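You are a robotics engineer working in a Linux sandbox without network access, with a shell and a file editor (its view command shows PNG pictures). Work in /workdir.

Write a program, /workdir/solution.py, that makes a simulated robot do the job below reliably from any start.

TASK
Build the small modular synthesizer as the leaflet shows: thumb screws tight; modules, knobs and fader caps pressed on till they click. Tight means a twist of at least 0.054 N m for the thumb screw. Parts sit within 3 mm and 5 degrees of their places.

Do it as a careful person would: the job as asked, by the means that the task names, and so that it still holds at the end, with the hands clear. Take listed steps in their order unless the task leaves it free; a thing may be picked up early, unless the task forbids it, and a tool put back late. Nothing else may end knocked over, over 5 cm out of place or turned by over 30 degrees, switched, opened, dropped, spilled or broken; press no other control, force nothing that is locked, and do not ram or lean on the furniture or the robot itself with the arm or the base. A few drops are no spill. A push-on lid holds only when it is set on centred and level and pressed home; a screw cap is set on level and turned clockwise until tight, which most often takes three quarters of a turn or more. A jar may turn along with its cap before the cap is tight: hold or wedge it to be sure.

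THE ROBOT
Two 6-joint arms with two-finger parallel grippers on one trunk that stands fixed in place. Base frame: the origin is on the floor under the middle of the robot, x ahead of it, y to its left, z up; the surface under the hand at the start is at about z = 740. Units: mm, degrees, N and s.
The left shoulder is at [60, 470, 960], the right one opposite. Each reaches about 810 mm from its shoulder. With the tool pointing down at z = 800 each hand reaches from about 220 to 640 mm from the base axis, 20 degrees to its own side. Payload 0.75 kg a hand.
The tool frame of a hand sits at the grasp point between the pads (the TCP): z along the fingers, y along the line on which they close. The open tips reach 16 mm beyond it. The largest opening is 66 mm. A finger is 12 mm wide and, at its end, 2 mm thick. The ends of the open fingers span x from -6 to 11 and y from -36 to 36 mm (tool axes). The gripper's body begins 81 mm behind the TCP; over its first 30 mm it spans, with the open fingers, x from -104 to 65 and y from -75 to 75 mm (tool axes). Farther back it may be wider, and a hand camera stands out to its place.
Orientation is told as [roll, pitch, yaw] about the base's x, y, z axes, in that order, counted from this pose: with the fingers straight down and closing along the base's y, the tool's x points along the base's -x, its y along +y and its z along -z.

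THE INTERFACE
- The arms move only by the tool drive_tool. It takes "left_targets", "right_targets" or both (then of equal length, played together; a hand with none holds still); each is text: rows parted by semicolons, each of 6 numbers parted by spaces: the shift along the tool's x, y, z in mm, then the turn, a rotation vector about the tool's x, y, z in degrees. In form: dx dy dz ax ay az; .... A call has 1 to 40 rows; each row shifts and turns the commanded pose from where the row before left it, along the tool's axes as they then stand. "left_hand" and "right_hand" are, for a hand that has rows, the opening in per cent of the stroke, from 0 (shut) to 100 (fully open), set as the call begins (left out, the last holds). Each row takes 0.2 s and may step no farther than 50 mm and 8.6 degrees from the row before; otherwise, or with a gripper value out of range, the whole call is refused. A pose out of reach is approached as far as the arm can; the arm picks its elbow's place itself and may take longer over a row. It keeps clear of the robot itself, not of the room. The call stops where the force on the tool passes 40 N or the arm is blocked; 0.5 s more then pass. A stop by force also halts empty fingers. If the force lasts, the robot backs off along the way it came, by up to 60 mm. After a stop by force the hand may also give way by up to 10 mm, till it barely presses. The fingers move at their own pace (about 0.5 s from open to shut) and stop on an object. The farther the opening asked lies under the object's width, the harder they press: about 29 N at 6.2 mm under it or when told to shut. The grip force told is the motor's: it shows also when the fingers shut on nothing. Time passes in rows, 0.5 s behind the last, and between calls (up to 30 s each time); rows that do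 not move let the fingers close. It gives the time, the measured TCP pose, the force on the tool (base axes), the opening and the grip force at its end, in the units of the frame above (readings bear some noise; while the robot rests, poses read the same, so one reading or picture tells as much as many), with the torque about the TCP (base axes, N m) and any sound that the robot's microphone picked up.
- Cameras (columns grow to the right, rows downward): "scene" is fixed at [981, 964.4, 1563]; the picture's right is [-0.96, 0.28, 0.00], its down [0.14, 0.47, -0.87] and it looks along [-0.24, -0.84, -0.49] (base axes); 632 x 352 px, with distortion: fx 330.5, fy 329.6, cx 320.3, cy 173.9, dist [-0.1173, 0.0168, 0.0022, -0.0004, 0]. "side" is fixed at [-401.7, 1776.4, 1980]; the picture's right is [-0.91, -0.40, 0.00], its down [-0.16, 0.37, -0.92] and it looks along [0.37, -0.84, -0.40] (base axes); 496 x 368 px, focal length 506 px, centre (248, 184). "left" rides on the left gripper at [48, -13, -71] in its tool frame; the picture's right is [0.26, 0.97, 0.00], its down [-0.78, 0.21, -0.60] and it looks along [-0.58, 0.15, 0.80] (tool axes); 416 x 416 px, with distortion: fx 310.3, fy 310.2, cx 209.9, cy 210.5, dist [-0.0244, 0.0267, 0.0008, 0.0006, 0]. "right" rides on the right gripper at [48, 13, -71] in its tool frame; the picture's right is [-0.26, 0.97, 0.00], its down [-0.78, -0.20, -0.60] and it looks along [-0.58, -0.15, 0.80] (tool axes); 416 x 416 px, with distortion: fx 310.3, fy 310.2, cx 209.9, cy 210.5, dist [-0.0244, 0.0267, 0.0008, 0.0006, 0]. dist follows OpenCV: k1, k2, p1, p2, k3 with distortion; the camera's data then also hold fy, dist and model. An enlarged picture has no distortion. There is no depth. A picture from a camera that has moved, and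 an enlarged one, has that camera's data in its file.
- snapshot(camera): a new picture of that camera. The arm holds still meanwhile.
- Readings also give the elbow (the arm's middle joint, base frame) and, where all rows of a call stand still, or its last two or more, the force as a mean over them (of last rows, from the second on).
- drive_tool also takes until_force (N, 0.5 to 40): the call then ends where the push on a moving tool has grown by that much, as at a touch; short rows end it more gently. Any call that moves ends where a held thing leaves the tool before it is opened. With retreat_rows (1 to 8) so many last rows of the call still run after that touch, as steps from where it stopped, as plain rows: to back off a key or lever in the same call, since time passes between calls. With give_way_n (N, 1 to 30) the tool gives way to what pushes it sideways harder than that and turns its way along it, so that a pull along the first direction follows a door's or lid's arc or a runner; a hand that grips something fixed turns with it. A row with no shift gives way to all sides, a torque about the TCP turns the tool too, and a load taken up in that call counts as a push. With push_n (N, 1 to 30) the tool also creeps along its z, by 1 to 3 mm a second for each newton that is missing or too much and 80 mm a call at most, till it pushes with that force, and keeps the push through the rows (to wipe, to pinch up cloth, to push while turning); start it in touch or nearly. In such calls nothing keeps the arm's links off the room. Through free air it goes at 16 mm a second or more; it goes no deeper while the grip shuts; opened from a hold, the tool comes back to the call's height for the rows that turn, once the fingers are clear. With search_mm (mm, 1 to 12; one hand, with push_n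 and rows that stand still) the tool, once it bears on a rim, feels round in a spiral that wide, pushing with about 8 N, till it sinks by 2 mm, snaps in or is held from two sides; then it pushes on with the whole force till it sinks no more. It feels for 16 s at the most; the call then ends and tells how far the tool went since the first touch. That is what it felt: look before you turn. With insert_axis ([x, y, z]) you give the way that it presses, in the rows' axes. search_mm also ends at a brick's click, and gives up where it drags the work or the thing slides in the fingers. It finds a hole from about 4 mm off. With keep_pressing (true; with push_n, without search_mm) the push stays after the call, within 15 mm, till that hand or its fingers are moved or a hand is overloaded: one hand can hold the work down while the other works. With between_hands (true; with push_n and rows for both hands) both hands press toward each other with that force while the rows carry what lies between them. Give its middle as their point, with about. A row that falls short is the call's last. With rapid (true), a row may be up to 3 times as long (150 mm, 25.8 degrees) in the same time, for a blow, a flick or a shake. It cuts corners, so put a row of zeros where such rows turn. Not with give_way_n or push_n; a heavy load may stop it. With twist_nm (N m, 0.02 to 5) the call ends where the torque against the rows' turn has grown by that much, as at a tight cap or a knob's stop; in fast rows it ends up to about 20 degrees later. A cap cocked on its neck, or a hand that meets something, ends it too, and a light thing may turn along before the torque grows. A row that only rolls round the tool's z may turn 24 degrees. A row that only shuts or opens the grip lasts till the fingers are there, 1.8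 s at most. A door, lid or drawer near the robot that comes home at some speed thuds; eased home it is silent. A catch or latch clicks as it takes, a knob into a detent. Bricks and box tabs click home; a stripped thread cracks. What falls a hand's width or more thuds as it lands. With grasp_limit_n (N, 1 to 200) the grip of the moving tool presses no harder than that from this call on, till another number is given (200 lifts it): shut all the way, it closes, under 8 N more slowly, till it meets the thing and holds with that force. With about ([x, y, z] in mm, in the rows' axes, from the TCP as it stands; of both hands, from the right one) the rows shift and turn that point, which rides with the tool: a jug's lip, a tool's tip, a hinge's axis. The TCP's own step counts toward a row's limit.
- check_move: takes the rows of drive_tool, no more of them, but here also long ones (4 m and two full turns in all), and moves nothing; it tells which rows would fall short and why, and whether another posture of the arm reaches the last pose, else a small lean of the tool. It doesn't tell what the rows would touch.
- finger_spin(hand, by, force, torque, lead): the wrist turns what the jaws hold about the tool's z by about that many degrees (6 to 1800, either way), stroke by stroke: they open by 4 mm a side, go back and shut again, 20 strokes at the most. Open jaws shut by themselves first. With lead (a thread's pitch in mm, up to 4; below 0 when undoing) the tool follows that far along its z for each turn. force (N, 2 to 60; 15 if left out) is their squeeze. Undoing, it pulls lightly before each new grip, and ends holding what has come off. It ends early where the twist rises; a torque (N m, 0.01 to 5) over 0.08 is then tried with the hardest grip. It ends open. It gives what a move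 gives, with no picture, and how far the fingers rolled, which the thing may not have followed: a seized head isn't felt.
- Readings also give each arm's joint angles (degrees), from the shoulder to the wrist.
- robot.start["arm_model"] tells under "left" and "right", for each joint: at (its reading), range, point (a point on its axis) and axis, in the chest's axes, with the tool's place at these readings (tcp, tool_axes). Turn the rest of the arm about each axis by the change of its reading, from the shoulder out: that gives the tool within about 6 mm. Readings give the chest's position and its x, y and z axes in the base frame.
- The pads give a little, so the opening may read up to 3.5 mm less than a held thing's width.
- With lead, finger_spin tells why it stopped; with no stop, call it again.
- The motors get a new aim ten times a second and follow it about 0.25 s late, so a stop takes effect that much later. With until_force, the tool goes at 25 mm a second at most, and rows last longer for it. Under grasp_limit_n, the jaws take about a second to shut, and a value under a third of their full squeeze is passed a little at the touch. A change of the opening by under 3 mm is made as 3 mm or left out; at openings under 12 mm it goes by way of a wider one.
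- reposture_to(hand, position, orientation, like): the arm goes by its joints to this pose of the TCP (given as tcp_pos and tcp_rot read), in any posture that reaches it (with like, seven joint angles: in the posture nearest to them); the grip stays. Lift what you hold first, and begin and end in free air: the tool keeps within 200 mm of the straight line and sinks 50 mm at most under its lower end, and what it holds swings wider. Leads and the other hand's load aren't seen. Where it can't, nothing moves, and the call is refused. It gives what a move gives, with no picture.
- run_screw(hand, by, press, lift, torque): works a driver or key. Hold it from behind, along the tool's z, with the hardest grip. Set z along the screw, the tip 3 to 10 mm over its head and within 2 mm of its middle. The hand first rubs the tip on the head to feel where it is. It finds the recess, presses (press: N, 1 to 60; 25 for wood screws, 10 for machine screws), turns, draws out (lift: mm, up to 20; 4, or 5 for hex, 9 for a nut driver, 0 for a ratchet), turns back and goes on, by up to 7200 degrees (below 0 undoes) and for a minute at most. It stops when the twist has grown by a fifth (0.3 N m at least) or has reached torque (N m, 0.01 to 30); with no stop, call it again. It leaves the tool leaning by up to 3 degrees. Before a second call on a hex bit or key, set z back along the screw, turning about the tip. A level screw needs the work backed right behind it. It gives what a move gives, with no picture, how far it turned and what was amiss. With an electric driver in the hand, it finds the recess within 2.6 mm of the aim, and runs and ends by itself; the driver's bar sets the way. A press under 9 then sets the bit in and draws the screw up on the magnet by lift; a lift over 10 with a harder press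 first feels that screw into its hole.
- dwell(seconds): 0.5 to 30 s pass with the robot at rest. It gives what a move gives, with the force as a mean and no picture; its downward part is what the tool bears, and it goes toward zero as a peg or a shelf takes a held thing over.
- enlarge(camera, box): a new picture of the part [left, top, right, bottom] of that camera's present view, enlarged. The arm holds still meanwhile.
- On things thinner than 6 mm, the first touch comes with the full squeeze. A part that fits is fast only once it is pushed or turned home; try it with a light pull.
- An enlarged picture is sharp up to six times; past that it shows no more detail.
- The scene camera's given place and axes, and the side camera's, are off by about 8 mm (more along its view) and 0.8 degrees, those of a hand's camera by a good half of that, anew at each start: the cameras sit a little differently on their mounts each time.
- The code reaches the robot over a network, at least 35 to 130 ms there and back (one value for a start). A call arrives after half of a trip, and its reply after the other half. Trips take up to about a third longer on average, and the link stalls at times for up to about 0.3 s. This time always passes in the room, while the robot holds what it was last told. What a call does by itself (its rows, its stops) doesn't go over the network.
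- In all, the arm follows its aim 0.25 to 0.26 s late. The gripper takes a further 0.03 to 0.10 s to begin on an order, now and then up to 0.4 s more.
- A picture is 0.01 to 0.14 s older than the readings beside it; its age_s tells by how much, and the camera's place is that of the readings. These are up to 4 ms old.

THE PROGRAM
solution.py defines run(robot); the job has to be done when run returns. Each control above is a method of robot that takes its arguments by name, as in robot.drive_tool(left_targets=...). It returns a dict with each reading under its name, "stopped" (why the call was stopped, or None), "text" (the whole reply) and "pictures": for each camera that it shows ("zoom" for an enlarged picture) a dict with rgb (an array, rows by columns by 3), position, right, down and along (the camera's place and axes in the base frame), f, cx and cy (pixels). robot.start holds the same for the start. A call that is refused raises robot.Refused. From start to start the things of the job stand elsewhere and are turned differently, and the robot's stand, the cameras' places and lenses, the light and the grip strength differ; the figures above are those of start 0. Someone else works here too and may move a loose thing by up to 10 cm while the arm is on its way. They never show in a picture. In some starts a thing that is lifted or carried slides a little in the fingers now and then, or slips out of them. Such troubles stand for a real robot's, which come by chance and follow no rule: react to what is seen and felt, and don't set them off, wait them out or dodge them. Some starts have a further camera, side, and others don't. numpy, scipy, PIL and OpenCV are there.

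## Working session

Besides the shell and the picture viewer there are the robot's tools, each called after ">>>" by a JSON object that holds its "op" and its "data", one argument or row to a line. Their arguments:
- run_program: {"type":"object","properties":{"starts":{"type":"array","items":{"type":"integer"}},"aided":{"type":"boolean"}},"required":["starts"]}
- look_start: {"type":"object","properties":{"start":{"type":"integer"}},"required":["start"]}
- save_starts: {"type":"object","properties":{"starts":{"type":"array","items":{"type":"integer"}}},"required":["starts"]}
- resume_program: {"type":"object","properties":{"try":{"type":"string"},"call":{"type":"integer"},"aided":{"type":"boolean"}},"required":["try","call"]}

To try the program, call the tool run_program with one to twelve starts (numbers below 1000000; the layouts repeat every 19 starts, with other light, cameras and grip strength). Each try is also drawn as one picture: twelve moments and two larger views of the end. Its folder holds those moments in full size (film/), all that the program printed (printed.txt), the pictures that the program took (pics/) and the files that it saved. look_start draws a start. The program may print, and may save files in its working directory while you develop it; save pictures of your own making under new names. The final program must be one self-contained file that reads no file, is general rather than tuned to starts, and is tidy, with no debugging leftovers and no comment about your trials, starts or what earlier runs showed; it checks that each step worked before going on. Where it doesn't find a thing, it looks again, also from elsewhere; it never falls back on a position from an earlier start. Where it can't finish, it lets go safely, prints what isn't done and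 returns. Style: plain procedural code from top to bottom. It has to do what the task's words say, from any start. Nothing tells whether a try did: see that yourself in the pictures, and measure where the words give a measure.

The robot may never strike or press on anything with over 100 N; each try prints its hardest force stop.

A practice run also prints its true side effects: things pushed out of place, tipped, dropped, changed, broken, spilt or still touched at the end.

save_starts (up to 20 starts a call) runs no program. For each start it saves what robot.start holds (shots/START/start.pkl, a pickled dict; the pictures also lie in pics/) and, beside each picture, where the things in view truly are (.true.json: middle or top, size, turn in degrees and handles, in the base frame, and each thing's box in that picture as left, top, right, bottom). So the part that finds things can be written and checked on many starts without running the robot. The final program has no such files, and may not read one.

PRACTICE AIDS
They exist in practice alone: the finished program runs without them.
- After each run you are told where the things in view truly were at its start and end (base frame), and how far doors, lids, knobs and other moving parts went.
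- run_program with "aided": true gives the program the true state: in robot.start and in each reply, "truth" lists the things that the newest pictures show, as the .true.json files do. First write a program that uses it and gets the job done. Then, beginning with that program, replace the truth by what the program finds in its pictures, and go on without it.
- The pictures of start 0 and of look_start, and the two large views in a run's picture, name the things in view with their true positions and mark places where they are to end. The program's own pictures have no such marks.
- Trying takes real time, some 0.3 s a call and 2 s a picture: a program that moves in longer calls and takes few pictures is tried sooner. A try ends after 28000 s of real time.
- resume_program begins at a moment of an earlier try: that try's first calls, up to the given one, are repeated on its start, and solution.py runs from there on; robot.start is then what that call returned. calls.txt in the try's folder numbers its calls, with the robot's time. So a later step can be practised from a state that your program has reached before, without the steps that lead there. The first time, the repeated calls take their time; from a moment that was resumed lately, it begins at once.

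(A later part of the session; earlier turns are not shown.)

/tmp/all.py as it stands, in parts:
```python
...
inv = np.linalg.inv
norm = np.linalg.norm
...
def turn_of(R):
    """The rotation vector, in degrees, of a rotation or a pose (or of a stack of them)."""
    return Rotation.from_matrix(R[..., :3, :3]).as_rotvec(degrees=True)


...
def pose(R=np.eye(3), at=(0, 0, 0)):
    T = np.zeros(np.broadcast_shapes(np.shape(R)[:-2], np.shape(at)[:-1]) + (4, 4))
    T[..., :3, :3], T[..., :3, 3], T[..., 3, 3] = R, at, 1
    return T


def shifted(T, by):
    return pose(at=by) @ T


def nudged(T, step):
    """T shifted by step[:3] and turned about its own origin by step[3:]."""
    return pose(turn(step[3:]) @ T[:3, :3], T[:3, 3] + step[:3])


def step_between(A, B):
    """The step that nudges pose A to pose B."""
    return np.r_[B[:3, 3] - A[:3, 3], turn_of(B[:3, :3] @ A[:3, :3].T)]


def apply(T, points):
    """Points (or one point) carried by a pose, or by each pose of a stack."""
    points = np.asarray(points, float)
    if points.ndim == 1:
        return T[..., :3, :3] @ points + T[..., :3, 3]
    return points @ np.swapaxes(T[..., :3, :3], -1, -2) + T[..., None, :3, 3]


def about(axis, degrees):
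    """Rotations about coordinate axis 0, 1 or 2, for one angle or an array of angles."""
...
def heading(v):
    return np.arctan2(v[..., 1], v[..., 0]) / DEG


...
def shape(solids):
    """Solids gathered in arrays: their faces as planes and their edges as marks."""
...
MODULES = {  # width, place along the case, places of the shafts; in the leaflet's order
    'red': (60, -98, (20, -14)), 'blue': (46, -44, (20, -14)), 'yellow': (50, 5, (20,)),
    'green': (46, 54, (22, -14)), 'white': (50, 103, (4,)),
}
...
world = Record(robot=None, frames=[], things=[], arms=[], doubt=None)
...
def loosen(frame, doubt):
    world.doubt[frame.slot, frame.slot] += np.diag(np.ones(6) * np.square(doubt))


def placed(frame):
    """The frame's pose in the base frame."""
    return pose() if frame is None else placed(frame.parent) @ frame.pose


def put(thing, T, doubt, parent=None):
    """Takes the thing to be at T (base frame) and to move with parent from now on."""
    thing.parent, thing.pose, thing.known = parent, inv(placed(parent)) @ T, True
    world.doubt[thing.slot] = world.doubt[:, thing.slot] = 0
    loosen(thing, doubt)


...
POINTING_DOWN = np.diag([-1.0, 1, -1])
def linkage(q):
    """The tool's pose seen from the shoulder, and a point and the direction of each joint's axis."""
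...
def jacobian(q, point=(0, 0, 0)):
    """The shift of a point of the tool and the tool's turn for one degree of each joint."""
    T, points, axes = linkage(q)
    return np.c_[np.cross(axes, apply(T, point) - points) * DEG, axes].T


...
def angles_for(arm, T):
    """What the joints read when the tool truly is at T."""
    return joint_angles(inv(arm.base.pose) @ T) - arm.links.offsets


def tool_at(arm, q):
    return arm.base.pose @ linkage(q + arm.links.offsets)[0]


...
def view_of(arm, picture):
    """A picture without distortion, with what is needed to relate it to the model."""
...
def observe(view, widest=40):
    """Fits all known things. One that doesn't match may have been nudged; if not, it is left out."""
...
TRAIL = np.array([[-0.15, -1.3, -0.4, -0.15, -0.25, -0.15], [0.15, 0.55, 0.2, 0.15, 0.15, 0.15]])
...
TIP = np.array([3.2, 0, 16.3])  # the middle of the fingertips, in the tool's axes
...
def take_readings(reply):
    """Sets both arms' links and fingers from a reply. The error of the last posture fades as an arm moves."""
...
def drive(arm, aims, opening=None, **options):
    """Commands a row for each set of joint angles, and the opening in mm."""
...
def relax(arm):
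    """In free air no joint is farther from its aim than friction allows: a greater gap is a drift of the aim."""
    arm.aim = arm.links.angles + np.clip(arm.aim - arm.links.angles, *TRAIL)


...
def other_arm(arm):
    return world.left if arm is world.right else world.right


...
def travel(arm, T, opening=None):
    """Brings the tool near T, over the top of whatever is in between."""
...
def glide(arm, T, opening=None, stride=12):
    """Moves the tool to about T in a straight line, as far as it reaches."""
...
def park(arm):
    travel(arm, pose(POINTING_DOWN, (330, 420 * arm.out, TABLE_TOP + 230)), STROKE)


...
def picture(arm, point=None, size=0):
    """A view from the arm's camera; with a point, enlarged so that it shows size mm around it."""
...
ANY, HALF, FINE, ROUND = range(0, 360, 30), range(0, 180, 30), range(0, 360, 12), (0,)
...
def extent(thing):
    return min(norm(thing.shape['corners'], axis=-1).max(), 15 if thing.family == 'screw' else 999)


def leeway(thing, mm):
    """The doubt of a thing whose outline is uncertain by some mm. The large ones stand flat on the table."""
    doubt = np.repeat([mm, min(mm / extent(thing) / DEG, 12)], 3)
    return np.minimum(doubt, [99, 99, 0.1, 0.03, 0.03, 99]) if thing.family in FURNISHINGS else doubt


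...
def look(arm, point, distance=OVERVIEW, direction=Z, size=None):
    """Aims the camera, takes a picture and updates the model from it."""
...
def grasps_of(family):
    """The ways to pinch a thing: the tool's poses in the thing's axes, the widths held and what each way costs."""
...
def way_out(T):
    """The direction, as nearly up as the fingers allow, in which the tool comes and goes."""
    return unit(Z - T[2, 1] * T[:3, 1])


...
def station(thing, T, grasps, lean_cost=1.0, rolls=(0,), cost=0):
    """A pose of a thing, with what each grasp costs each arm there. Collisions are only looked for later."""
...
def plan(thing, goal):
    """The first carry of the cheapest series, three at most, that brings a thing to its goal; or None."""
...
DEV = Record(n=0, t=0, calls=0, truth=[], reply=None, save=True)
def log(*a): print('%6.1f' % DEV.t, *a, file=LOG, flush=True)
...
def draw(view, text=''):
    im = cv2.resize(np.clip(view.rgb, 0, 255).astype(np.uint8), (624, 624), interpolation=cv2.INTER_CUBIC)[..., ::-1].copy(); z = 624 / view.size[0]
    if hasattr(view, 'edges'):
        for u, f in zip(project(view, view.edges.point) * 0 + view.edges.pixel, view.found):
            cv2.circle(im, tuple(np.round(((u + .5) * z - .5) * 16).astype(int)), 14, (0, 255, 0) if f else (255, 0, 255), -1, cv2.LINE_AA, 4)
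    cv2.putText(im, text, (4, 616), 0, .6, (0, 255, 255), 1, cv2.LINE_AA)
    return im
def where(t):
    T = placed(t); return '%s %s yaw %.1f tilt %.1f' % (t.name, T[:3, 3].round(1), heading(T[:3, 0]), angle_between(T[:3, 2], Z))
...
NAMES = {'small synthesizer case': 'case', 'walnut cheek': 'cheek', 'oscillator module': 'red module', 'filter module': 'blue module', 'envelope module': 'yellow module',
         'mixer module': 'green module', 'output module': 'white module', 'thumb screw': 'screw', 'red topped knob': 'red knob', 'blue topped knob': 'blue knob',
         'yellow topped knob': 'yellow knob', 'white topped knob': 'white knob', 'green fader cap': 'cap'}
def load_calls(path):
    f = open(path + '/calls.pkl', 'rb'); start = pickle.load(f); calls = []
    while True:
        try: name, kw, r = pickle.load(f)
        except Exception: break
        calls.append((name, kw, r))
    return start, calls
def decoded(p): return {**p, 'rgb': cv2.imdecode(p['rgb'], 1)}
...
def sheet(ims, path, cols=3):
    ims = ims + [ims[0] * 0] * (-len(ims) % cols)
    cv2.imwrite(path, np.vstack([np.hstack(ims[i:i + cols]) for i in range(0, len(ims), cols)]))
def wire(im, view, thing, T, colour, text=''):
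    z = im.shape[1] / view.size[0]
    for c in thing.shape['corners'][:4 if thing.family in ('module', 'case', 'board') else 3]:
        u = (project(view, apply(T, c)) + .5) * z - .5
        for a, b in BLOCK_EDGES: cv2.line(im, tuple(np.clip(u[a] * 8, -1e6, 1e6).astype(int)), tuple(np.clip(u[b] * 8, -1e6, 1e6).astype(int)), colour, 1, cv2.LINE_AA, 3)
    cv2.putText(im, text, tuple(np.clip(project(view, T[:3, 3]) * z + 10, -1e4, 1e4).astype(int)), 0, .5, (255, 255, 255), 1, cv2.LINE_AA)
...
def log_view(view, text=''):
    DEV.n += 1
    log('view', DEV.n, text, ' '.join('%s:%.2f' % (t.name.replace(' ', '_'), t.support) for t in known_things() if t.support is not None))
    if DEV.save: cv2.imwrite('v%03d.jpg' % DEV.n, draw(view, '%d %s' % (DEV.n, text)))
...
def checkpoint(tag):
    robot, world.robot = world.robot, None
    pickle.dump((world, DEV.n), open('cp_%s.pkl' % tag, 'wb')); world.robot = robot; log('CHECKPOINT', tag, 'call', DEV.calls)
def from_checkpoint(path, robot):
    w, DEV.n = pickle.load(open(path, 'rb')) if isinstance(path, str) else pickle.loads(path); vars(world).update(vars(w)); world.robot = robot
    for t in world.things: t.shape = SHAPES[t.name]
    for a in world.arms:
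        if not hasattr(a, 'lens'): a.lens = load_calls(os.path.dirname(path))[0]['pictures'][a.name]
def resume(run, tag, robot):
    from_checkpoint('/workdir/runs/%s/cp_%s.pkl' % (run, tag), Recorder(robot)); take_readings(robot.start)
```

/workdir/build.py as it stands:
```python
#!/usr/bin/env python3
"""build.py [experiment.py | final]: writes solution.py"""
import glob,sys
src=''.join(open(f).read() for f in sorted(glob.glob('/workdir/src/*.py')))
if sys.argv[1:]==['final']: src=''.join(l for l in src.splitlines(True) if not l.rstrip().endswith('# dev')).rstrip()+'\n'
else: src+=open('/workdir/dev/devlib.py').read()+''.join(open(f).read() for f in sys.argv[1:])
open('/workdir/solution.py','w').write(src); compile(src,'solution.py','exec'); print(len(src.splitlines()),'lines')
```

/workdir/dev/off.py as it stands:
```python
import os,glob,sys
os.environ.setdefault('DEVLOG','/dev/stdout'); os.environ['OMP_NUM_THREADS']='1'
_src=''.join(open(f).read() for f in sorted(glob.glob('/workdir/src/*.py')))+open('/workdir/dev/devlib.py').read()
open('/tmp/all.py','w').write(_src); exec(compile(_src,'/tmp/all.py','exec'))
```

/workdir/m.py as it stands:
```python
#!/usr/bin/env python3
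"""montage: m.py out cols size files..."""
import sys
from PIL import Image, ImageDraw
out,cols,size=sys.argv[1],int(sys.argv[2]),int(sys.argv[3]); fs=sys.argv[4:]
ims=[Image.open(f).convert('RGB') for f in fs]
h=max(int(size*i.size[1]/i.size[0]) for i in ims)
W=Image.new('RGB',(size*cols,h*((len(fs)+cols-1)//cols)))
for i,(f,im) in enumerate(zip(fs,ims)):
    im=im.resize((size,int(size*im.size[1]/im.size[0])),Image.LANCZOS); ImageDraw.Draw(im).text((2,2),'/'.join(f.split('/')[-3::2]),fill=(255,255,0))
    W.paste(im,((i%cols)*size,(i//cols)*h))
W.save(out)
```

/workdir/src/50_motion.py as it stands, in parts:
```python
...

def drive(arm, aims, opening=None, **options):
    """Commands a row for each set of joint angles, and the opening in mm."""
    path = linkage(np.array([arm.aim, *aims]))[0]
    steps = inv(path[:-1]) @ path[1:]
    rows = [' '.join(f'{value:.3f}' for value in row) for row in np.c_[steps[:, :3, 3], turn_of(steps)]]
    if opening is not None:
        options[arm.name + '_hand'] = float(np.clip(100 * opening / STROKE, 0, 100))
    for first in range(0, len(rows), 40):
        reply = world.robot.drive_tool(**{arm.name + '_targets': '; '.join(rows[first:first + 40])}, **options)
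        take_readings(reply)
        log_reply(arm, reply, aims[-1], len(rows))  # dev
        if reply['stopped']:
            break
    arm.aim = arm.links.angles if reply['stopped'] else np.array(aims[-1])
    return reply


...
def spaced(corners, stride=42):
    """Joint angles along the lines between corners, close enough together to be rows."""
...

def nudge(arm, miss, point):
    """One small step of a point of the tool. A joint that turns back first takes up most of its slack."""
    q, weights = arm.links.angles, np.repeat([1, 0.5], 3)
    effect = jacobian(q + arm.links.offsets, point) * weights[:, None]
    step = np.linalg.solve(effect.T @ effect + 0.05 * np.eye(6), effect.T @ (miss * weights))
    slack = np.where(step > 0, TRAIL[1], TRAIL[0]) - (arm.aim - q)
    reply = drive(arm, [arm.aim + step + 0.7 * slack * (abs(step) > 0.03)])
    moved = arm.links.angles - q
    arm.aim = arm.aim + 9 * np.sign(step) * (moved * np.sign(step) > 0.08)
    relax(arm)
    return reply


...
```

```bash
cd /workdir
cat > dev/e5.py <<'EOF'
def fine(arm, T, point=TIP):
    miss = step_between(placed(arm.tool) @ pose(at=point), T @ pose(at=point)); J = jacobian(arm.links.angles + arm.links.offsets, point)
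    step = np.zeros(6); step[[1, 3, 4, 5]] = np.linalg.solve(J[np.ix_([0, 1, 2, 5], [1, 3, 4, 5])], miss[[0, 1, 2, 5]])
    return step, miss, (J[:, 3:] @ step[3:])[:3]
def run(robot):
    resume('013_start19', 'survey', robot)
    rng=np.random.default_rng(0); W=np.array([0,0,0,1,1,1.])
    for arm in world.arms:
        for k in range(8):
            at=np.array([rng.uniform(240,400),arm.out*rng.uniform(0,250),840]); b=heading(at-arm.shoulder[:3,3])
            T=pose(about(2,b+rng.uniform(-70,70))@POINTING_DOWN,at)
            travel(arm,shifted(T,45*Z),20)
            for h in (25,10):
                s,m,l=fine(arm,shifted(T,h*Z)); q=arm.links.angles
                drive(arm,np.linspace(arm.aim,np.where(s!=0,q+s+np.where(s>0,TRAIL[1],TRAIL[0]),arm.aim),3)[1:]); relax(arm); log('DESC',h,fine(arm,shifted(T,h*Z))[1])
            out=[]
            for i in range(6):
                s,m,l=fine(arm,T); out.append(norm(l)); q=arm.links.angles
                if k%2:
                    aim=arm.aim+W*(s+(i==0)*(TRAIL[1]-(arm.aim-q))); drive(arm,[aim-1.0*W,aim-1.0*W,aim,aim])
                else:
                    aim=arm.aim+W*(s+(np.where(s>0,TRAIL[1],TRAIL[0])-(arm.aim-q)))*(abs(s)>.06); drive(arm,[aim,aim])
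                    arm.aim = arm.aim + 9 * W*np.sign(s) * ((arm.links.angles-q) * np.sign(s) > 0.08); relax(arm)
                log('   step',s,'moved',arm.links.angles-q)
            s,m,l=fine(arm,T); out.append(norm(l)); aim=arm.aim+[0,s[1],0,0,0,0]; q=arm.links.angles
            drive(arm,[*np.linspace(arm.aim,aim,4)[1:],aim]); s2,m2,l2=fine(arm,T)
            log('RES',k%2,np.array(out),'after',m2,'shift %.2f'%norm(l2-l),'moved',arm.links.angles-q)
        park(arm)
EOF
python3 build.py dev/elib.py dev/e5.py
```

```text
1451 lines
```

>>> {"op": "resume_program", "data": {
  "try": "013_start19",
  "call": 157
}}

```text
start 19: the program ran to its end; ended at 459 s after 162 calls; force stops 0; side effects: none; picture: runs/017_start19/film.png
truly, at the start (base frame, mm): small synthesizer case middle [456.0, 41.0, 762.0], turned -92.0 degrees; walnut cheek middle [438.0, -255.0, 772.0], turned 0.0 degrees; walnut cheek middle [498.0, -255.0, 772.0], turned 0.0 degrees; oscillator module middle [329.0, 330.0, 773.0], turned 0.0 degrees; filter module middle [462.0, 330.0, 773.0], turned 0.0 degrees; envelope module middle [526.0, 330.0, 773.0], turned 0.0 degrees; mixer module middle [260.0, 330.0, 773.0], turned 0.0 degrees; output module middle [398.0, 330.0, 773.0], turned 0.0 degrees; thumb screw middle [408.0, -211.0, 755.0], turned 62.0 degrees; thumb screw middle [352.0, -325.0, 755.0], turned 138.0 degrees; thumb screw middle [375.0, -255.0, 763.0], turned -90.0 degrees; thumb screw middle [375.0, -291.0, 763.0], turned -90.0 degrees; thumb screw middle [406.0, -294.0, 755.0], turned 37.0 degrees; red topped knob middle [265.0, -230.0, 757.0], turned -90.0 degrees; red topped knob middle [320.0, -280.0, 757.0], turned -90.0 degrees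; blue topped knob middle [339.0, -368.0, 748.0], turned 80.0 degrees
truly, at the end (base frame, mm): small synthesizer case middle [456.0, 41.0, 762.0], turned -92.0 degrees; walnut cheek middle [438.0, -255.0, 772.0], turned 0.0 degrees; walnut cheek middle [498.0, -255.0, 772.0], turned 0.0 degrees; oscillator module middle [329.0, 330.0, 773.0], turned 0.0 degrees; filter module middle [462.0, 330.0, 773.0], turned 0.0 degrees; envelope module middle [526.0, 330.0, 773.0], turned 0.0 degrees; mixer module middle [260.0, 330.0, 773.0], turned 0.0 degrees; output module middle [398.0, 330.0, 773.0], turned 0.0 degrees; thumb screw middle [352.0, -325.0, 755.0], turned 138.0 degrees; thumb screw middle [375.0, -255.0, 763.0], turned -90.0 degrees; thumb screw middle [375.0, -291.0, 763.0], turned -90.0 degrees; thumb screw middle [406.0, -294.0, 755.0], turned 37.0 degrees; red topped knob middle [265.0, -230.0, 757.0], turned -90.0 degrees; red topped knob middle [320.0, -280.0, 757.0], turned -90.0 degrees; blue topped knob middle [339.0, -368.0, 748.0], turned 80.0 degrees; yellow topped knob middle [320.0, -330.0, 757.0], turned -90.0 degrees
```

```bash
cd /workdir; L=runs/017_start19/log.txt; grep "RES 0" $L | cut -c8-; grep "RES 1" $L | cut -c8-; grep "DESC" $L | cut -c8- | paste - - 
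```

```text
RES 0 [2.17 1.09 0.66 1.11 0.44 0.86 1.24] after [ 1.21  0.22 -0.49 -2.28 -1.    0.  ] shift 1.50 moved [ 0.01  0.1   0.03 -0.08  0.35  0.01]
RES 0 [3.13 0.84 1.4  1.39 0.68 0.12 0.12] after [-0.11  0.51 -0.67 -1.78 -2.22  0.07] shift 0.26 moved [ 0.02  0.55  0.03 -0.13 -0.07  0.2 ]
RES 0 [1.9  0.3  0.23 0.22 0.16 0.17 0.24] after [-0.82  1.14 -1.37 -1.65 -0.83  0.03] shift 0.90 moved [-0.02  0.03  0.07  0.01 -0.3  -0.  ]
RES 0 [1.38 1.76 0.15 0.15 0.14 0.15 0.21] after [-0.24  0.93 -3.72 -1.92 -0.89  0.03] shift 0.28 moved [-0.01  0.01  0.02 -0.06 -0.01  0.01]
RES 0 [2.96 1.9  1.7  0.64 0.71 1.27 0.13] after [-0.95 -2.7  -2.57  2.18 -2.03  0.07] shift 2.19 moved [ 0.    0.11  0.07  0.22 -0.64 -0.16]
RES 0 [2.08 1.24 1.74 0.54 1.77 0.99 1.77] after [-0.07  2.65 -1.65  2.37 -1.79  0.24] shift 3.15 moved [ 0.    0.28  0.31 -0.01  0.43 -0.01]
RES 0 [3.58 0.36 2.5  1.11 0.87 0.97 1.08] after [-1.31 -0.8  -1.04  1.36 -1.91 -0.05] shift 0.09 moved [-0.16  0.95 -0.    0.29 -0.02  0.02]
RES 0 [1.29 1.11 1.07 0.32 0.26 1.83 1.21] after [-1.54 -3.03 -3.25  1.74 -1.07  0.03] shift 1.30 moved [ 0.    0.12 -0.02 -0.02 -0.31  0.  ]
RES 1 [3.12 0.15 0.9  0.41 0.48 0.83 1.03] after [ 0.31  0.77 -1.35 -2.28 -1.79  0.42] shift 0.72 moved [ 0.01  0.56 -0.01  0.03  0.18  0.6 ]
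RES 1 [2.49 0.21 0.94 2.78 0.38 0.66 0.71] after [ 0.23 -0.54 -1.65 -1.58 -2.3   0.44] shift 1.10 moved [ 0.    0.5  -0.03 -0.14  0.3   0.6 ]
RES 1 [4.1  1.58 0.68 0.51 0.63 1.11 0.52] after [ 0.01 -0.93 -1.4  -2.43 -2.06 -0.01] shift 1.17 moved [-0.    0.58  0.01  0.29  0.19 -0.1 ]
RES 1 [4.54 2.77 1.27 1.23 0.69 0.59 0.99] after [ 0.1  -0.98 -1.16 -2.45 -1.99  0.49] shift 0.42 moved [-0.    0.35 -0.    0.01  0.11 -0.  ]
RES 1 [3.15 1.09 0.71 1.18 1.5  2.05 1.26] after [-0.55 -1.2  -2.91  0.48 -2.27  0.43] shift 1.50 moved [ 0.02  0.28  0.06  0.35  0.09 -0.22]
RES 1 [3.88 1.43 1.78 0.75 0.46 1.03 1.1 ] after [ 0.89  0.45 -1.36  1.73 -1.96  0.23] shift 0.29 moved [ 0.02  0.56  0.03 -0.    0.02  0.2 ]
RES 1 [4.97 1.85 0.63 1.03 1.92 1.69 1.11] after [-0.66 -0.37 -1.63  2.66 -1.77  0.3 ] shift 0.81 moved [-0.02  0.49 -0.02  0.28 -0.01 -0.09]
RES 1 [1.88 1.15 0.99 1.3  0.85 1.42 1.4 ] after [ 1.58  0.16 -0.97  1.98 -2.35  0.13] shift 0.60 moved [-0.02  0.01  0.13  0.03  0.01  0.13]
DESC 25 [-1.2  -1.1   5.89 -1.87  0.17  0.01]	DESC 10 [-0.59 -1.33  6.3  -2.5  -0.41 -0.03]
DESC 25 [ 0.92 -1.83  2.11 -1.99 -1.29 -0.2 ]	DESC 10 [-0.24 -0.18  2.51 -2.39 -1.59 -0.06]
DESC 25 [ 0.51 -1.08  3.83 -1.45 -1.44 -0.05]	DESC 10 [ 1.39 -0.52  4.86 -2.07 -2.41  0.39]
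DESC 25 [ 1.06 -0.87  2.18 -0.92 -1.47  0.08]	DESC 10 [ 0.25 -0.16  3.09 -1.21 -1.93 -0.18]
DESC 25 [-1.51  1.44  2.31 -0.69 -0.12 -0.  ]	DESC 10 [ 0.52 -0.88  6.41 -2.09 -1.12  0.02]
DESC 25 [ 2.51 -4.1   3.68 -2.39 -1.8   0.47]	DESC 10 [ 0.26 -1.08  2.42 -2.16 -1.82  0.25]
DESC 25 [-0.17 -0.49  2.27 -1.33 -0.43  0.33]	DESC 10 [-0.36  0.64  3.27 -1.88 -0.79  0.45]
DESC 25 [ 2.67 -3.65  4.57 -2.49 -2.3   0.03]	DESC 10 [ 0.72 -2.1   3.53 -2.74 -2.28  0.06]
DESC 25 [-1.01 -0.78  3.95  2.01 -1.47 -0.3 ]	DESC 10 [ 0.79  0.57  2.79  2.97 -2.38  0.03]
DESC 25 [ 1.69 -0.58  1.46  0.48 -1.89  0.08]	DESC 10 [ 0.33  0.95  2.34  1.45 -2.09  0.05]
DESC 25 [-1.6  -0.28 -0.83  0.94 -0.7   0.19]	DESC 10 [ 0.15 -1.02  0.33  1.42 -1.86 -0.39]
DESC 25 [ 1.69  1.45  0.39  1.08 -1.48 -0.06]	DESC 10 [ 1.49  0.83  2.3   1.7  -2.05 -0.03]
DESC 25 [ 2.59  0.74  0.66  0.75 -1.5   0.18]	DESC 10 [ 0.91 -1.13  0.65  1.06 -1.79  0.31]
DESC 25 [ 1.28 -0.29  3.1   1.39 -1.53  0.08]	DESC 10 [ 2.05  2.06  3.49  2.84 -2.27  0.19]
DESC 25 [-0.33 -1.69  0.43  1.04 -0.72 -0.37]	DESC 10 [-1.27 -0.29  3.23  2.25 -1.13 -0.41]
DESC 25 [-0.51 -0.87  3.43  0.98 -1.09  0.14]	DESC 10 [ 0.04  0.52  4.41  1.94 -1.83 -0.44]
```

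```bash
cd /workdir; L=runs/017_start19/log.txt; grep -E "step|RES" $L | cut -c8-110 | sed -n '1,14p;22,35p;64,70p'
```

```text
   step [ 0.    0.42  0.   -0.35 -0.47  0.17] moved [-0.02  0.28 -0.06 -0.46 -0.65  0.19]
   step [ 0.    0.17  0.    0.16  0.25 -0.07] moved [ 0.02  0.02 -0.04  0.21  0.15  0.01]
   step [ 0.    0.17  0.   -0.1   0.15 -0.03] moved [-0.02  0.02  0.03 -0.02  0.41 -0.21]
   step [ 0.    0.14  0.   -0.03 -0.29  0.13] moved [ 0.02 -0.02 -0.02 -0.01 -0.17  0.01]
   step [ 0.    0.16  0.   -0.06 -0.1   0.15] moved [-0.    0.   -0.   -0.01 -0.32  0.3 ]
   step [ 0.    0.16  0.   -0.05  0.22 -0.15] moved [-0.01  0.02 -0.07 -0.3   0.09 -0.03]
RES 0 [2.17 1.09 0.66 1.11 0.44 0.86 1.24] after [ 1.21  0.22 -0.49 -2.28 -1.    0.  ] shift 1.50 moved
   step [ 0.    1.3   0.   -0.1  -0.82  0.13] moved [-0.01  0.32  0.   -0.12 -0.81 -0.27]
   step [ 0.    0.97  0.    0.03 -0.03  0.37] moved [ 0.02  0.07  0.04 -0.07 -0.32  0.59]
   step [ 0.    0.87  0.    0.06  0.24 -0.16] moved [-0.   -0.01  0.04  0.19  0.23 -0.11]
   step [ 0.    0.86  0.   -0.13 -0.05 -0.05] moved [-0.02  0.01  0.03  0.03 -0.19 -0.17]
   step [ 0.    0.83  0.   -0.12  0.09  0.08] moved [ 0.02 -0.02 -0.01 -0.21  0.32  0.09]
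   step [ 0.    0.86  0.    0.04 -0.22  0.05] moved [-0.06  0.    0.09 -0.13 -0.5  -0.09]
RES 1 [3.12 0.15 0.9  0.41 0.48 0.83 1.03] after [ 0.31  0.77 -1.35 -2.28 -1.79  0.42] shift 0.72 moved
   step [ 0.    0.92  0.    0.01 -0.66  0.18] moved [ 0.    0.27 -0.13 -0.01 -0.53  0.21]
   step [ 0.    0.72  0.    0.01  0.05 -0.03] moved [-0.01  0.02 -0.01  0.11  0.31 -0.13]
   step [ 0.    0.71  0.   -0.08 -0.24  0.09] moved [ 0.01  0.02 -0.04  0.16 -0.89 -0.19]
   step [ 0.    0.71  0.   -0.27  0.7   0.3 ] moved [-0.   -0.01 -0.03 -0.36  0.79  0.44]
   step [ 0.    0.74  0.    0.1  -0.05 -0.15] moved [ 0.01  0.   -0.   -0.03  0.09 -0.13]
   step [ 0.    0.74  0.    0.12 -0.14 -0.  ] moved [ 0.    0.03  0.03  0.34 -0.17 -0.2 ]
RES 1 [2.49 0.21 0.94 2.78 0.38 0.66 0.71] after [ 0.23 -0.54 -1.65 -1.58 -2.3   0.44] shift 1.10 moved
   step [ 0.    0.36  0.   -0.02 -0.5  -0.02] moved [ 0.02  0.17 -0.09 -0.01 -0.37  0.01]
   step [ 0.    0.23  0.   -0.06 -0.05  0.  ] moved [-0.    0.01 -0.   -0.   -0.01 -0.  ]
   step [ 0.    0.23  0.   -0.05 -0.04 -0.  ] moved [ 0.    0.   -0.01  0.   -0.01  0.  ]
   step [ 0.    0.23  0.   -0.06 -0.02 -0.  ] moved [-0.    0.01 -0.   -0.   -0.01 -0.  ]
   step [ 0.    0.22  0.   -0.04 -0.01 -0.01] moved [-0.    0.03 -0.07 -0.    0.02 -0.  ]
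   step [ 0.    0.22  0.   -0.03  0.03 -0.01] moved [ 0.01  0.01 -0.    0.   -0.01  0.  ]
RES 0 [1.9  0.3  0.23 0.22 0.16 0.17 0.24] after [-0.82  1.14 -1.37 -1.65 -0.83  0.03] shift 0.90 moved
   step [ 0.    0.98  0.    0.15 -0.82 -0.13] moved [-0.02  0.06  0.01  0.08 -1.1  -0.2 ]
   step [0.   0.92 0.   0.13 0.27 0.01] moved [ 0.    0.09 -0.01  0.01  0.11  0.2 ]
   step [ 0.    0.83  0.    0.12  0.16 -0.18] moved [-0.06  0.    0.02  0.6   0.02 -0.63]
   step [ 0.    0.82  0.   -0.33  0.12  0.31] moved [-0.03  0.03  0.   -0.61  0.39  0.5 ]
   step [ 0.    0.8   0.    0.33 -0.27 -0.25] moved [-0.11  0.02  0.11  0.19 -0.01 -0.6 ]
   step [ 0.    0.71  0.    0.41 -0.41  0.1 ] moved [-0.08  0.    0.01  0.35 -0.69  0.55]
RES 1 [3.15 1.09 0.71 1.18 1.5  2.05 1.26] after [-0.55 -1.2  -2.91  0.48 -2.27  0.43] shift 1.50 moved
```

```bash
cd /workdir
python3 - <<'EOF'
p='/workdir/src/50_motion.py'; s=open(p).read()
s=s[:s.index('def nudge(')]+'''def bears(arm):
    """Whether the tool is pushed upward by more than the joints' friction can account for."""
    return arm.force[2] > 7.5


def nudge(arm, T, point=TIP):
    """One small step that brings a point of the tool toward where the pose T has it.
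    The large joints move in jerks, so each of them is only used where that pays."""
    q, weights = arm.links.angles, np.array([1, 1, 0.8, 0.7, 0.7, 1])
    miss = step_between(placed(arm.tool) @ pose(at=point), T @ pose(at=point)) * weights
    effect, choices = jacobian(q + arm.links.offsets, point) * weights[:, None], []
    for large in itertools.product((0, 1), repeat=3):
        used = effect * (*large, 1, 1, 1)
        step = np.linalg.solve(used.T @ used + 0.05 * np.eye(6), used.T @ miss)
        choices.append((np.sum((used @ step - miss) ** 2) + np.sum((0.13 * used) ** 2), step))
    step = min(choices, key=lambda choice: choice[0])[1]
    aim = np.where(abs(step) > 0.05, q + step + np.where(step > 0, TRAIL[1], TRAIL[0]), 0.85 * arm.aim + 0.15 * q)
    reply = drive(arm, [*spaced([arm.aim, aim], 12), aim])
    if not bears(arm):
        arm.aim = arm.aim + np.sign(step) * ((arm.links.angles - q) * np.sign(step) > 0.08) * (abs(step) > 0.05)
        relax(arm)
    return reply


def miss_of(arm, T, point=TIP):
    return apply(T, point) - apply(placed(arm.tool), point)


def creep(arm, T, tolerance=0.6, point=TIP, tries=8):
    """Nudges till a point of the tool is where the pose T has it; its height matters less."""
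    for _ in range(tries):
        if norm(miss_of(arm, T, point) * [1, 1, 0.4]) < tolerance and norm(step_between(placed(arm.tool), T)[3:]) < 2.2:
            return
        nudge(arm, T, point)


'''
open(p,'w').write(s)
EOF
cat > dev/elib.py <<'EOF'


def see(arm, thing, tag, size=None):
    view = picture(arm) if size is None else picture(arm, placed(thing)[:3, 3], size)
    observe(view); log_view(view, tag); log('   ', where(thing), 'in tool', (inv(placed(arm.tool)) @ placed(thing))[:3, 3] - TIP, (inv(placed(arm.tool)) @ placed(thing))[:3, 2])
def grip(arm, opening):
    return drive(arm, [arm.aim] * 2, opening)
def zoom(thing): return 90 if extent(thing) < 30 else None
def pick(thing, c):
    arm = c.arm; out = way_out(c.tool); rel = inv(placed(thing)) @ c.tool; before = placed(thing)
    travel(arm, shifted(c.tool, 45 * out), c.opening); see(arm, thing, 'pre', zoom(thing))
    T = placed(thing) @ rel if thing.family in ('cheek', 'module', 'cap') else shifted(c.tool, (placed(thing) - before)[:3, 3])
    for d in (32, 22, 14, 7, 0):
        nudge(arm, shifted(T, d * out)); log('      miss', miss_of(arm, shifted(T, d * out)))
    creep(arm, T, 1.2, tries=3)
    grip(arm, 0); log('GRIP', arm.width, c.width)
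    put(thing, placed(thing), (1, .3, .7, 2, 3, 2), arm.tool); arm.holds = thing
    thing.pose = shifted(thing.pose, -Y * apply(thing.pose @ c.grasp, TIP)[1])
    see(arm, thing, 'held', zoom(thing))
    glide(arm, shifted(placed(arm.tool), 40 * Z)); loosen(thing, (.7, .3, .7, 2, 3, 2)); see(arm, thing, 'lifted', zoom(thing))
def peck(thing, parent, rel, mouth, off=(0, 0, 0)):
    arm = [a for a in world.arms if a.holds is thing][0]
    T = lambda h: placed(parent) @ pose(at=off + h * Z) @ rel @ inv(thing.pose)
    REL = lambda: step_between(rel, inv(placed(parent)) @ placed(thing))
    point = thing.pose[:3, 3]
    creep(arm, T(mouth + 3), 0.6, point); h = REL()[2]; at = None
    while not bears(arm) and h > -8:
        h = min(h, REL()[2] + 1) - 2; nudge(arm, T(h), point); log('  REL', REL())
        if at is None and (REL()[2] < mouth + .3 or bears(arm)): at = REL()[:2]
    log('PECK', thing.name, off, 'at mouth', at, 'end', REL(), arm.force.round())
    return REL()[2]
def above(thing, parent, rel, mouth):
    arm = [a for a in world.arms if a.holds is thing][0]
    T = lambda h: placed(parent) @ pose(at=h * Z) @ rel @ inv(thing.pose)
    travel(arm, T(mouth + 30)); loosen(thing, (.3, .1, .3, 1, 1, 1)); see(arm, thing, 'above'); nudge(arm, T(mouth + 12)); see(arm, thing, 'near', zoom(thing))
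def push(arm, steps, way=-Z):
    for _ in range(steps):
        aim = angles_for(arm, shifted(tool_at(arm, arm.aim), 2.5 * way)); r = drive(arm, [aim, aim, aim])
        if 'click' in r['text'] or arm.force[2] > 30: break
def leave(thing, c):
    arm = c.arm
    for _ in range(12):
        if arm.force[2] < 6: break
        drive(arm, [angles_for(arm, shifted(tool_at(arm, arm.aim), arm.force[2] / 2.5 * Z))])
    relax(arm); grip(arm, c.opening); put(thing, placed(thing), (1, 1, 1, 3, 3, 3)); arm.holds = None
    glide(arm, shifted(placed(arm.tool), 45 * Z)); see(arm, thing, 'left', zoom(thing))
    log('TRUTH', [(t['name'], t['centre'], t['yaw'], t['tilt']) for t in DEV.truth if NAMES.get(t['name']) == thing.name])
def named(name): return [t for t in world.things if t.name == name]
EOF
cat > dev/e4.py <<'EOF'
def run(robot):
    resume('013_start19', 'survey', robot)
    case = world.case
    for colour in ('white', 'green'):
        thing = named(colour + ' module')[0]; c = plan(thing, placed(case) @ pose(at=(MODULES[colour][1], 0, 46.4))); arm = c.arm
        rel = inv(placed(case)) @ c.target
        pick(thing, c); above(thing, case, rel, 12)
        for off in ((0, 2.5, 0), (2.5, 0, 0), (0, 1.5, 0), (1.5, 0, 0)) * (colour == 'white'): peck(thing, case, rel, 12, np.array(off))
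        for _ in range(4):
            if peck(thing, case, rel, 12) < 4: break
        push(arm, 8); see(arm, thing, 'pushed'); leave(thing, c)
    park(arm); checkpoint('modules')
    white = named('white module')[0]
    for thing, at, mouth in ((named('white knob')[0], (0, 4, 11), 12), ([t for t in named('screw') if placed(t)[2, 2] > .9][0], (0, -57, 8.5), 10)):
        c = plan(thing, placed(white) @ pose(at=at)); arm = c.arm; rel = inv(placed(white)) @ c.target
        pick(thing, c); above(thing, white, rel, mouth); checkpoint('held_' + thing.family)
        for off in ((0, 3, 0), (2, 0, 0), (0, -1.5, 0), (-1, 0, 0)):
            peck(thing, white, rel, mouth, np.array(off)); creep(arm, shifted(placed(arm.tool), 20 * Z), 3); loosen(thing, (.5, .1, .5, 2, 5, 2)); see(arm, thing, 'again', 90)
        for _ in range(4):
            if peck(thing, white, rel, mouth) < mouth - 3: break
        if thing.family == 'knob': push(arm, 8)
        loosen(thing, (.5, .1, 2, 2, 5, 2)); see(arm, thing, 'pushed', 90); checkpoint('seated_' + thing.family); leave(thing, c)
EOF
python3 build.py dev/elib.py dev/e4.py; python3 m.py v/a.png 2 480 runs/016_start19/v106.jpg runs/016_start19/v108.jpg
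```

```text
1470 lines
```

View /workdir/v/a.png

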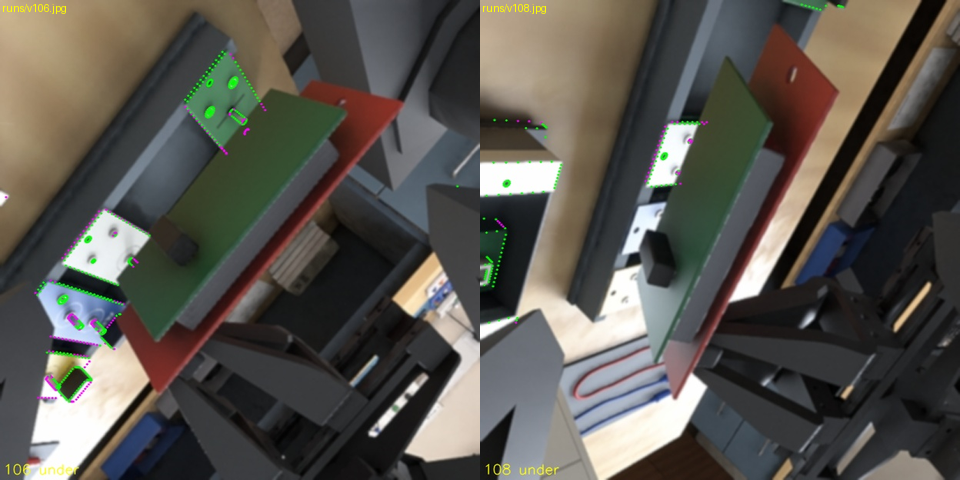

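>>> {"op": "resume_program", "data": {
  "try": "013_start19",
  "call": 157,
  "aided": true
}}

```text
start 19: the program crashed; ended at 239 s after 0 calls; force stops 0; side effects: none; picture: runs/018_start19/film.png
truly, at the start (base frame, mm): small synthesizer case middle [456.0, 41.0, 762.0], turned -92.0 degrees; walnut cheek middle [438.0, -255.0, 772.0], turned 0.0 degrees; walnut cheek middle [498.0, -255.0, 772.0], turned 0.0 degrees; oscillator module middle [329.0, 330.0, 773.0], turned 0.0 degrees; filter module middle [462.0, 330.0, 773.0], turned 0.0 degrees; envelope module middle [526.0, 330.0, 773.0], turned 0.0 degrees; mixer module middle [260.0, 330.0, 773.0], turned 0.0 degrees; output module middle [398.0, 330.0, 773.0], turned 0.0 degrees; thumb screw middle [408.0, -211.0, 755.0], turned 62.0 degrees; thumb screw middle [352.0, -325.0, 755.0], turned 138.0 degrees; thumb screw middle [375.0, -255.0, 763.0], turned -90.0 degrees; thumb screw middle [375.0, -291.0, 763.0], turned -90.0 degrees; thumb screw middle [406.0, -294.0, 755.0], turned 37.0 degrees; red topped knob middle [265.0, -230.0, 757.0], turned -90.0 degrees; red topped knob middle [320.0, -280.0, 757.0], turned -90.0 degrees; blue topped knob middle [339.0, -368.0, 748.0], turned 80.0 degrees
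truly, at the end (base frame, mm): small synthesizer case middle [456.0, 41.0, 762.0], turned -92.0 degrees; walnut cheek middle [438.0, -255.0, 772.0], turned 0.0 degrees; walnut cheek middle [498.0, -255.0, 772.0], turned 0.0 degrees; oscillator module middle [329.0, 330.0, 773.0], turned 0.0 degrees; filter module middle [462.0, 330.0, 773.0], turned 0.0 degrees; envelope module middle [526.0, 330.0, 773.0], turned 0.0 degrees; mixer module middle [260.0, 330.0, 773.0], turned 0.0 degrees; output module middle [398.0, 330.0, 773.0], turned 0.0 degrees; thumb screw middle [352.0, -325.0, 755.0], turned 138.0 degrees; thumb screw middle [375.0, -255.0, 763.0], turned -90.0 degrees; thumb screw middle [375.0, -291.0, 763.0], turned -90.0 degrees; thumb screw middle [406.0, -294.0, 755.0], turned 37.0 degrees; red topped knob middle [265.0, -230.0, 757.0], turned -90.0 degrees; red topped knob middle [320.0, -280.0, 757.0], turned -90.0 degrees; blue topped knob middle [339.0, -368.0, 748.0], turned 80.0 degrees; blue topped knob middle [320.0, -180.0, 757.0], turned -90.0 degrees
Traceback (most recent call last):
  File "solution.py", line 1453, in run
    thing = named(colour + ' module')[0]; c = plan(thing, placed(case) @ pose(at=(MODULES[colour][1], 0, 46.4))); arm = c.arm
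                                                                                                                        ^^^^^
AttributeError: 'NoneType' object has no attribute 'arm'
```

```bash
cd /workdir; L=runs/018_start19/log.txt; grep -E "PECK|click|GRIP|TRUTH|CHECK|plan|stopped" $L | cut -c1-230; cat > /tmp/u.py <<'EOF'
exec(open('/workdir/dev/off.py').read())
from_checkpoint('/workdir/runs/016_start19/cp_held_module.pkl',None); start,calls=load_calls('runs/016_start19'); ims=[]
red=[t for t in world.things if t.name=='red module'][0]
for name,kw,r in calls[:67]:
    if name=='drive_tool': take_readings(r)
    if name=='enlarge' and r and world.left.width<12:
        v=view_of(world.right,decoded(r['pictures']['zoom'])); im=draw(v)
        for k in (0,3,4): wire(im,v,Record(shape={'corners':red.shape['corners'][k:k+1]},family='x'),placed(red),(255,255,0))
        ims.append(cv2.resize(im,(500,500)))
sheet(ims,'v/a.png',2)
EOF
python3 /tmp/u.py
```

```text
(no output)
```

View /workdir/v/a.png

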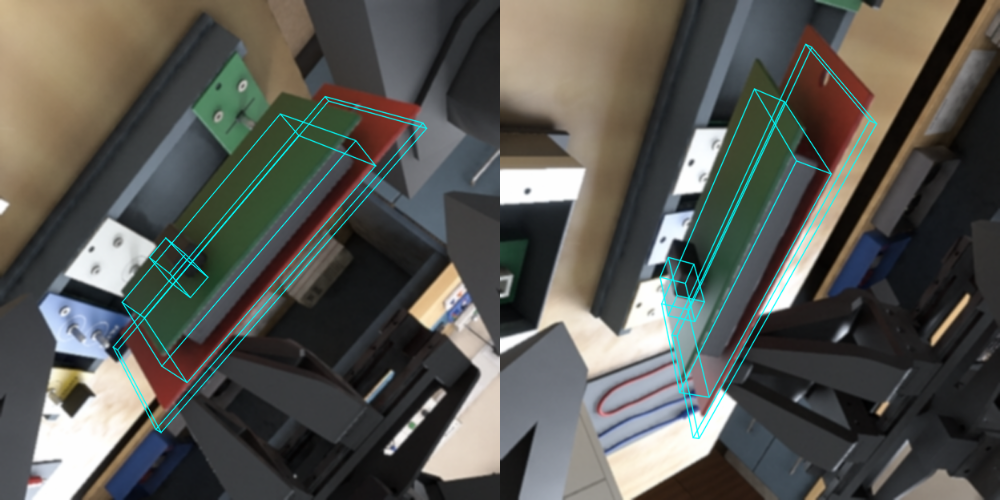

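```bash
cd /workdir
python3 - <<'EOF'
p='/workdir/src/50_motion.py'; s=open(p).read()
a=s.index('def drive('); b=s.index('    if opening is not None:')
s=s[:a]+'''def rows_of(arm, aims):
    path = linkage(np.array([arm.aim, *aims]))[0]
    steps = inv(path[:-1]) @ path[1:]
    return [' '.join(f'{value:.3f}' for value in row) for row in np.c_[steps[:, :3, 3], turn_of(steps)]]


def drive(arm, aims, opening=None, **options):
    """Commands a row for each set of joint angles, and the opening in mm."""
    rows = rows_of(arm, aims)
'''+s[b:]
open(p,'w').write(s)
EOF
cat >> dev/elib.py <<'EOF'
def lay_down(thing, c):
    arm = c.arm; T = lambda h: shifted(c.target @ inv(thing.pose), h * Z)
    travel(arm, T(25)); nudge(arm, T(10))
    for h in np.arange(4, -12, -2.5):
        nudge(arm, T(h))
        if bears(arm): break
    log('LAID', step_between(c.target, placed(thing))); leave(thing, c)
def fetch(thing, goal):
    for _ in range(4):
        c = plan(thing, goal)
        if norm(placed(other_arm(c.arm).tool)[:3, 3] - (330, -420 * c.arm.out, 970)) > 30: park(other_arm(c.arm))
        pick(thing, c)
        if c.final: return c
        lay_down(thing, c)
def drag_case(goal):
    case = world.case; start = placed(case); grasps = grasps_of('cheek'); holds = []
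    for k, arm in enumerate(world.arms):
        cheek = min(named('cheek'), key=lambda t: norm(placed(t)[:3, 3] - arm.shoulder[:3, 3]))
        ends = [station(cheek, T @ inv(start) @ placed(cheek), grasps) for T in (start, goal)]
        cost = ends[0].costs[k] + ends[1].costs[k] + 99 * (apply(grasps.poses, TIP)[:, 2] < 14)
        T = shifted(ends[0].tools[np.unravel_index(cost.argmin(), cost.shape)], 2 * Z); log('DRAG', cost.min())
        travel(arm, shifted(T, 40 * Z), 29)
        for d in (22, 10, 0): nudge(arm, shifted(T, d * Z))
        creep(arm, T, 1.2, tries=3); grip(arm, 0); holds.append(inv(start) @ placed(arm.tool))
    step = step_between(start, goal)
    for share in [*np.linspace(0, 1, int(norm(step) / 30) + 2)[1:], 1, 1]:
        C = nudged(start, share * step)
        ways = [np.linspace(arm.aim, angles_for(arm, C @ hold) + 0.7 * (arm.aim - arm.links.angles), 6)[1:] for arm, hold in zip(world.arms, holds)]
        drive(world.left, ways[0], right_targets='; '.join(rows_of(world.right, ways[1]))); world.right.aim = ways[1][-1]
        log('   drag', [miss_of(arm, C @ hold) for arm, hold in zip(world.arms, holds)], world.right.force)
    ends = [placed(arm.tool) @ inv(hold) for arm, hold in zip(world.arms, holds)]
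    put(case, goal, leeway(case, 10))
    for arm in world.arms:
        drive(arm, [arm.links.angles]); grip(arm, 29); glide(arm, shifted(placed(arm.tool), 45 * Z))
    park(world.right); look(world.left, goal[:3, 3], 300); log('CASE', step_between(goal, placed(case)))
EOF
cat > dev/e4.py <<'EOF'
def run(robot):
    resume('013_start19', 'survey', robot)
    case = world.case
    for cheek, s in zip(named('cheek'), (1, -1)):
        c = fetch(cheek, placed(case) @ pose(at=(141 * s, 0, 31))); arm = c.arm; rel = inv(placed(case)) @ c.target
        above(cheek, case, shifted(rel, 5 * s * X), 36)
        for d in ((5, 0, 40), (4, 0, 31), (3, 0, 25)): creep(arm, placed(case) @ pose(at=np.multiply(d, (s, 1, 1))) @ rel @ inv(cheek.pose), 2)
        for _ in range(4):
            if peck(cheek, case, rel, 18) < 4: break
        leave(cheek, c); put(cheek, placed(case) @ rel, 0.3, case)
    checkpoint('cheeks')
    drag_case(pose(about(2, -90), (285, 25, 740))); checkpoint('dragged')
    for colour in ('white', 'green'):
        thing = named(colour + ' module')[0]; c = fetch(thing, placed(case) @ pose(at=(MODULES[colour][1], 0, 46.4))); arm = c.arm
        rel = inv(placed(case)) @ c.target
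        above(thing, case, rel, 12)
        for off in ((0, 2.5, 0), (2.5, 0, 0), (0, 1.5, 0), (1.5, 0, 0)) * (colour == 'white'): peck(thing, case, rel, 12, np.array(off))
        for _ in range(4):
            if peck(thing, case, rel, 12) < 4: break
        push(arm, 8); see(arm, thing, 'pushed'); leave(thing, c)
    park(arm); checkpoint('modules')
EOF
python3 build.py dev/elib.py dev/e4.py
```

```text
1508 lines
```

>>> {"op": "resume_program", "data": {
  "try": "013_start19",
  "call": 157,
  "aided": true
}}

```text
start 19: the program ran to its end; ended at 617 s after 321 calls; force stops 0; side effects: none; picture: runs/019_start19/film.png
truly, at the start (base frame, mm): small synthesizer case middle [456.0, 41.0, 762.0], turned -92.0 degrees; walnut cheek middle [438.0, -255.0, 772.0], turned 0.0 degrees; walnut cheek middle [498.0, -255.0, 772.0], turned 0.0 degrees; oscillator module middle [329.0, 330.0, 773.0], turned 0.0 degrees; filter module middle [462.0, 330.0, 773.0], turned 0.0 degrees; envelope module middle [526.0, 330.0, 773.0], turned 0.0 degrees; mixer module middle [260.0, 330.0, 773.0], turned 0.0 degrees; output module middle [398.0, 330.0, 773.0], turned 0.0 degrees; thumb screw middle [408.0, -211.0, 755.0], turned 62.0 degrees; thumb screw middle [352.0, -325.0, 755.0], turned 138.0 degrees; thumb screw middle [375.0, -255.0, 763.0], turned -90.0 degrees; thumb screw middle [375.0, -291.0, 763.0], turned -90.0 degrees; thumb screw middle [406.0, -294.0, 755.0], turned 37.0 degrees; red topped knob middle [265.0, -230.0, 757.0], turned -90.0 degrees; red topped knob middle [320.0, -280.0, 757.0], turned -90.0 degrees; blue topped knob middle [339.0, -368.0, 748.0], turned 80.0 degrees
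truly, at the end (base frame, mm): small synthesizer case middle [288.0, 21.0, 762.0], turned -91.0 degrees; walnut cheek middle [286.0, -119.0, 771.0], turned 90.0 degrees; walnut cheek middle [289.0, 162.0, 771.0], turned -91.0 degrees; oscillator module middle [329.0, 331.0, 773.0], turned 0.0 degrees; filter module middle [462.0, 330.0, 773.0], turned 0.0 degrees; envelope module middle [526.0, 330.0, 773.0], turned 0.0 degrees; mixer module middle [288.0, -33.0, 784.0], turned -90.0 degrees; output module middle [287.0, -81.0, 784.0], turned -90.0 degrees; thumb screw middle [401.0, -181.0, 755.0], turned 57.0 degrees; thumb screw middle [350.0, -326.0, 755.0], turned 138.0 degrees; thumb screw middle [373.0, -256.0, 763.0], turned -90.0 degrees; thumb screw middle [373.0, -291.0, 763.0], turned -90.0 degrees; thumb screw middle [404.0, -295.0, 755.0], turned 37.0 degrees; red topped knob middle [263.0, -230.0, 757.0], turned -90.0 degrees; red topped knob middle [318.0, -280.0, 757.0], turned -90.0 degrees; blue topped knob middle [339.0, -368.0, 748.0], turned 80.0 degrees
```

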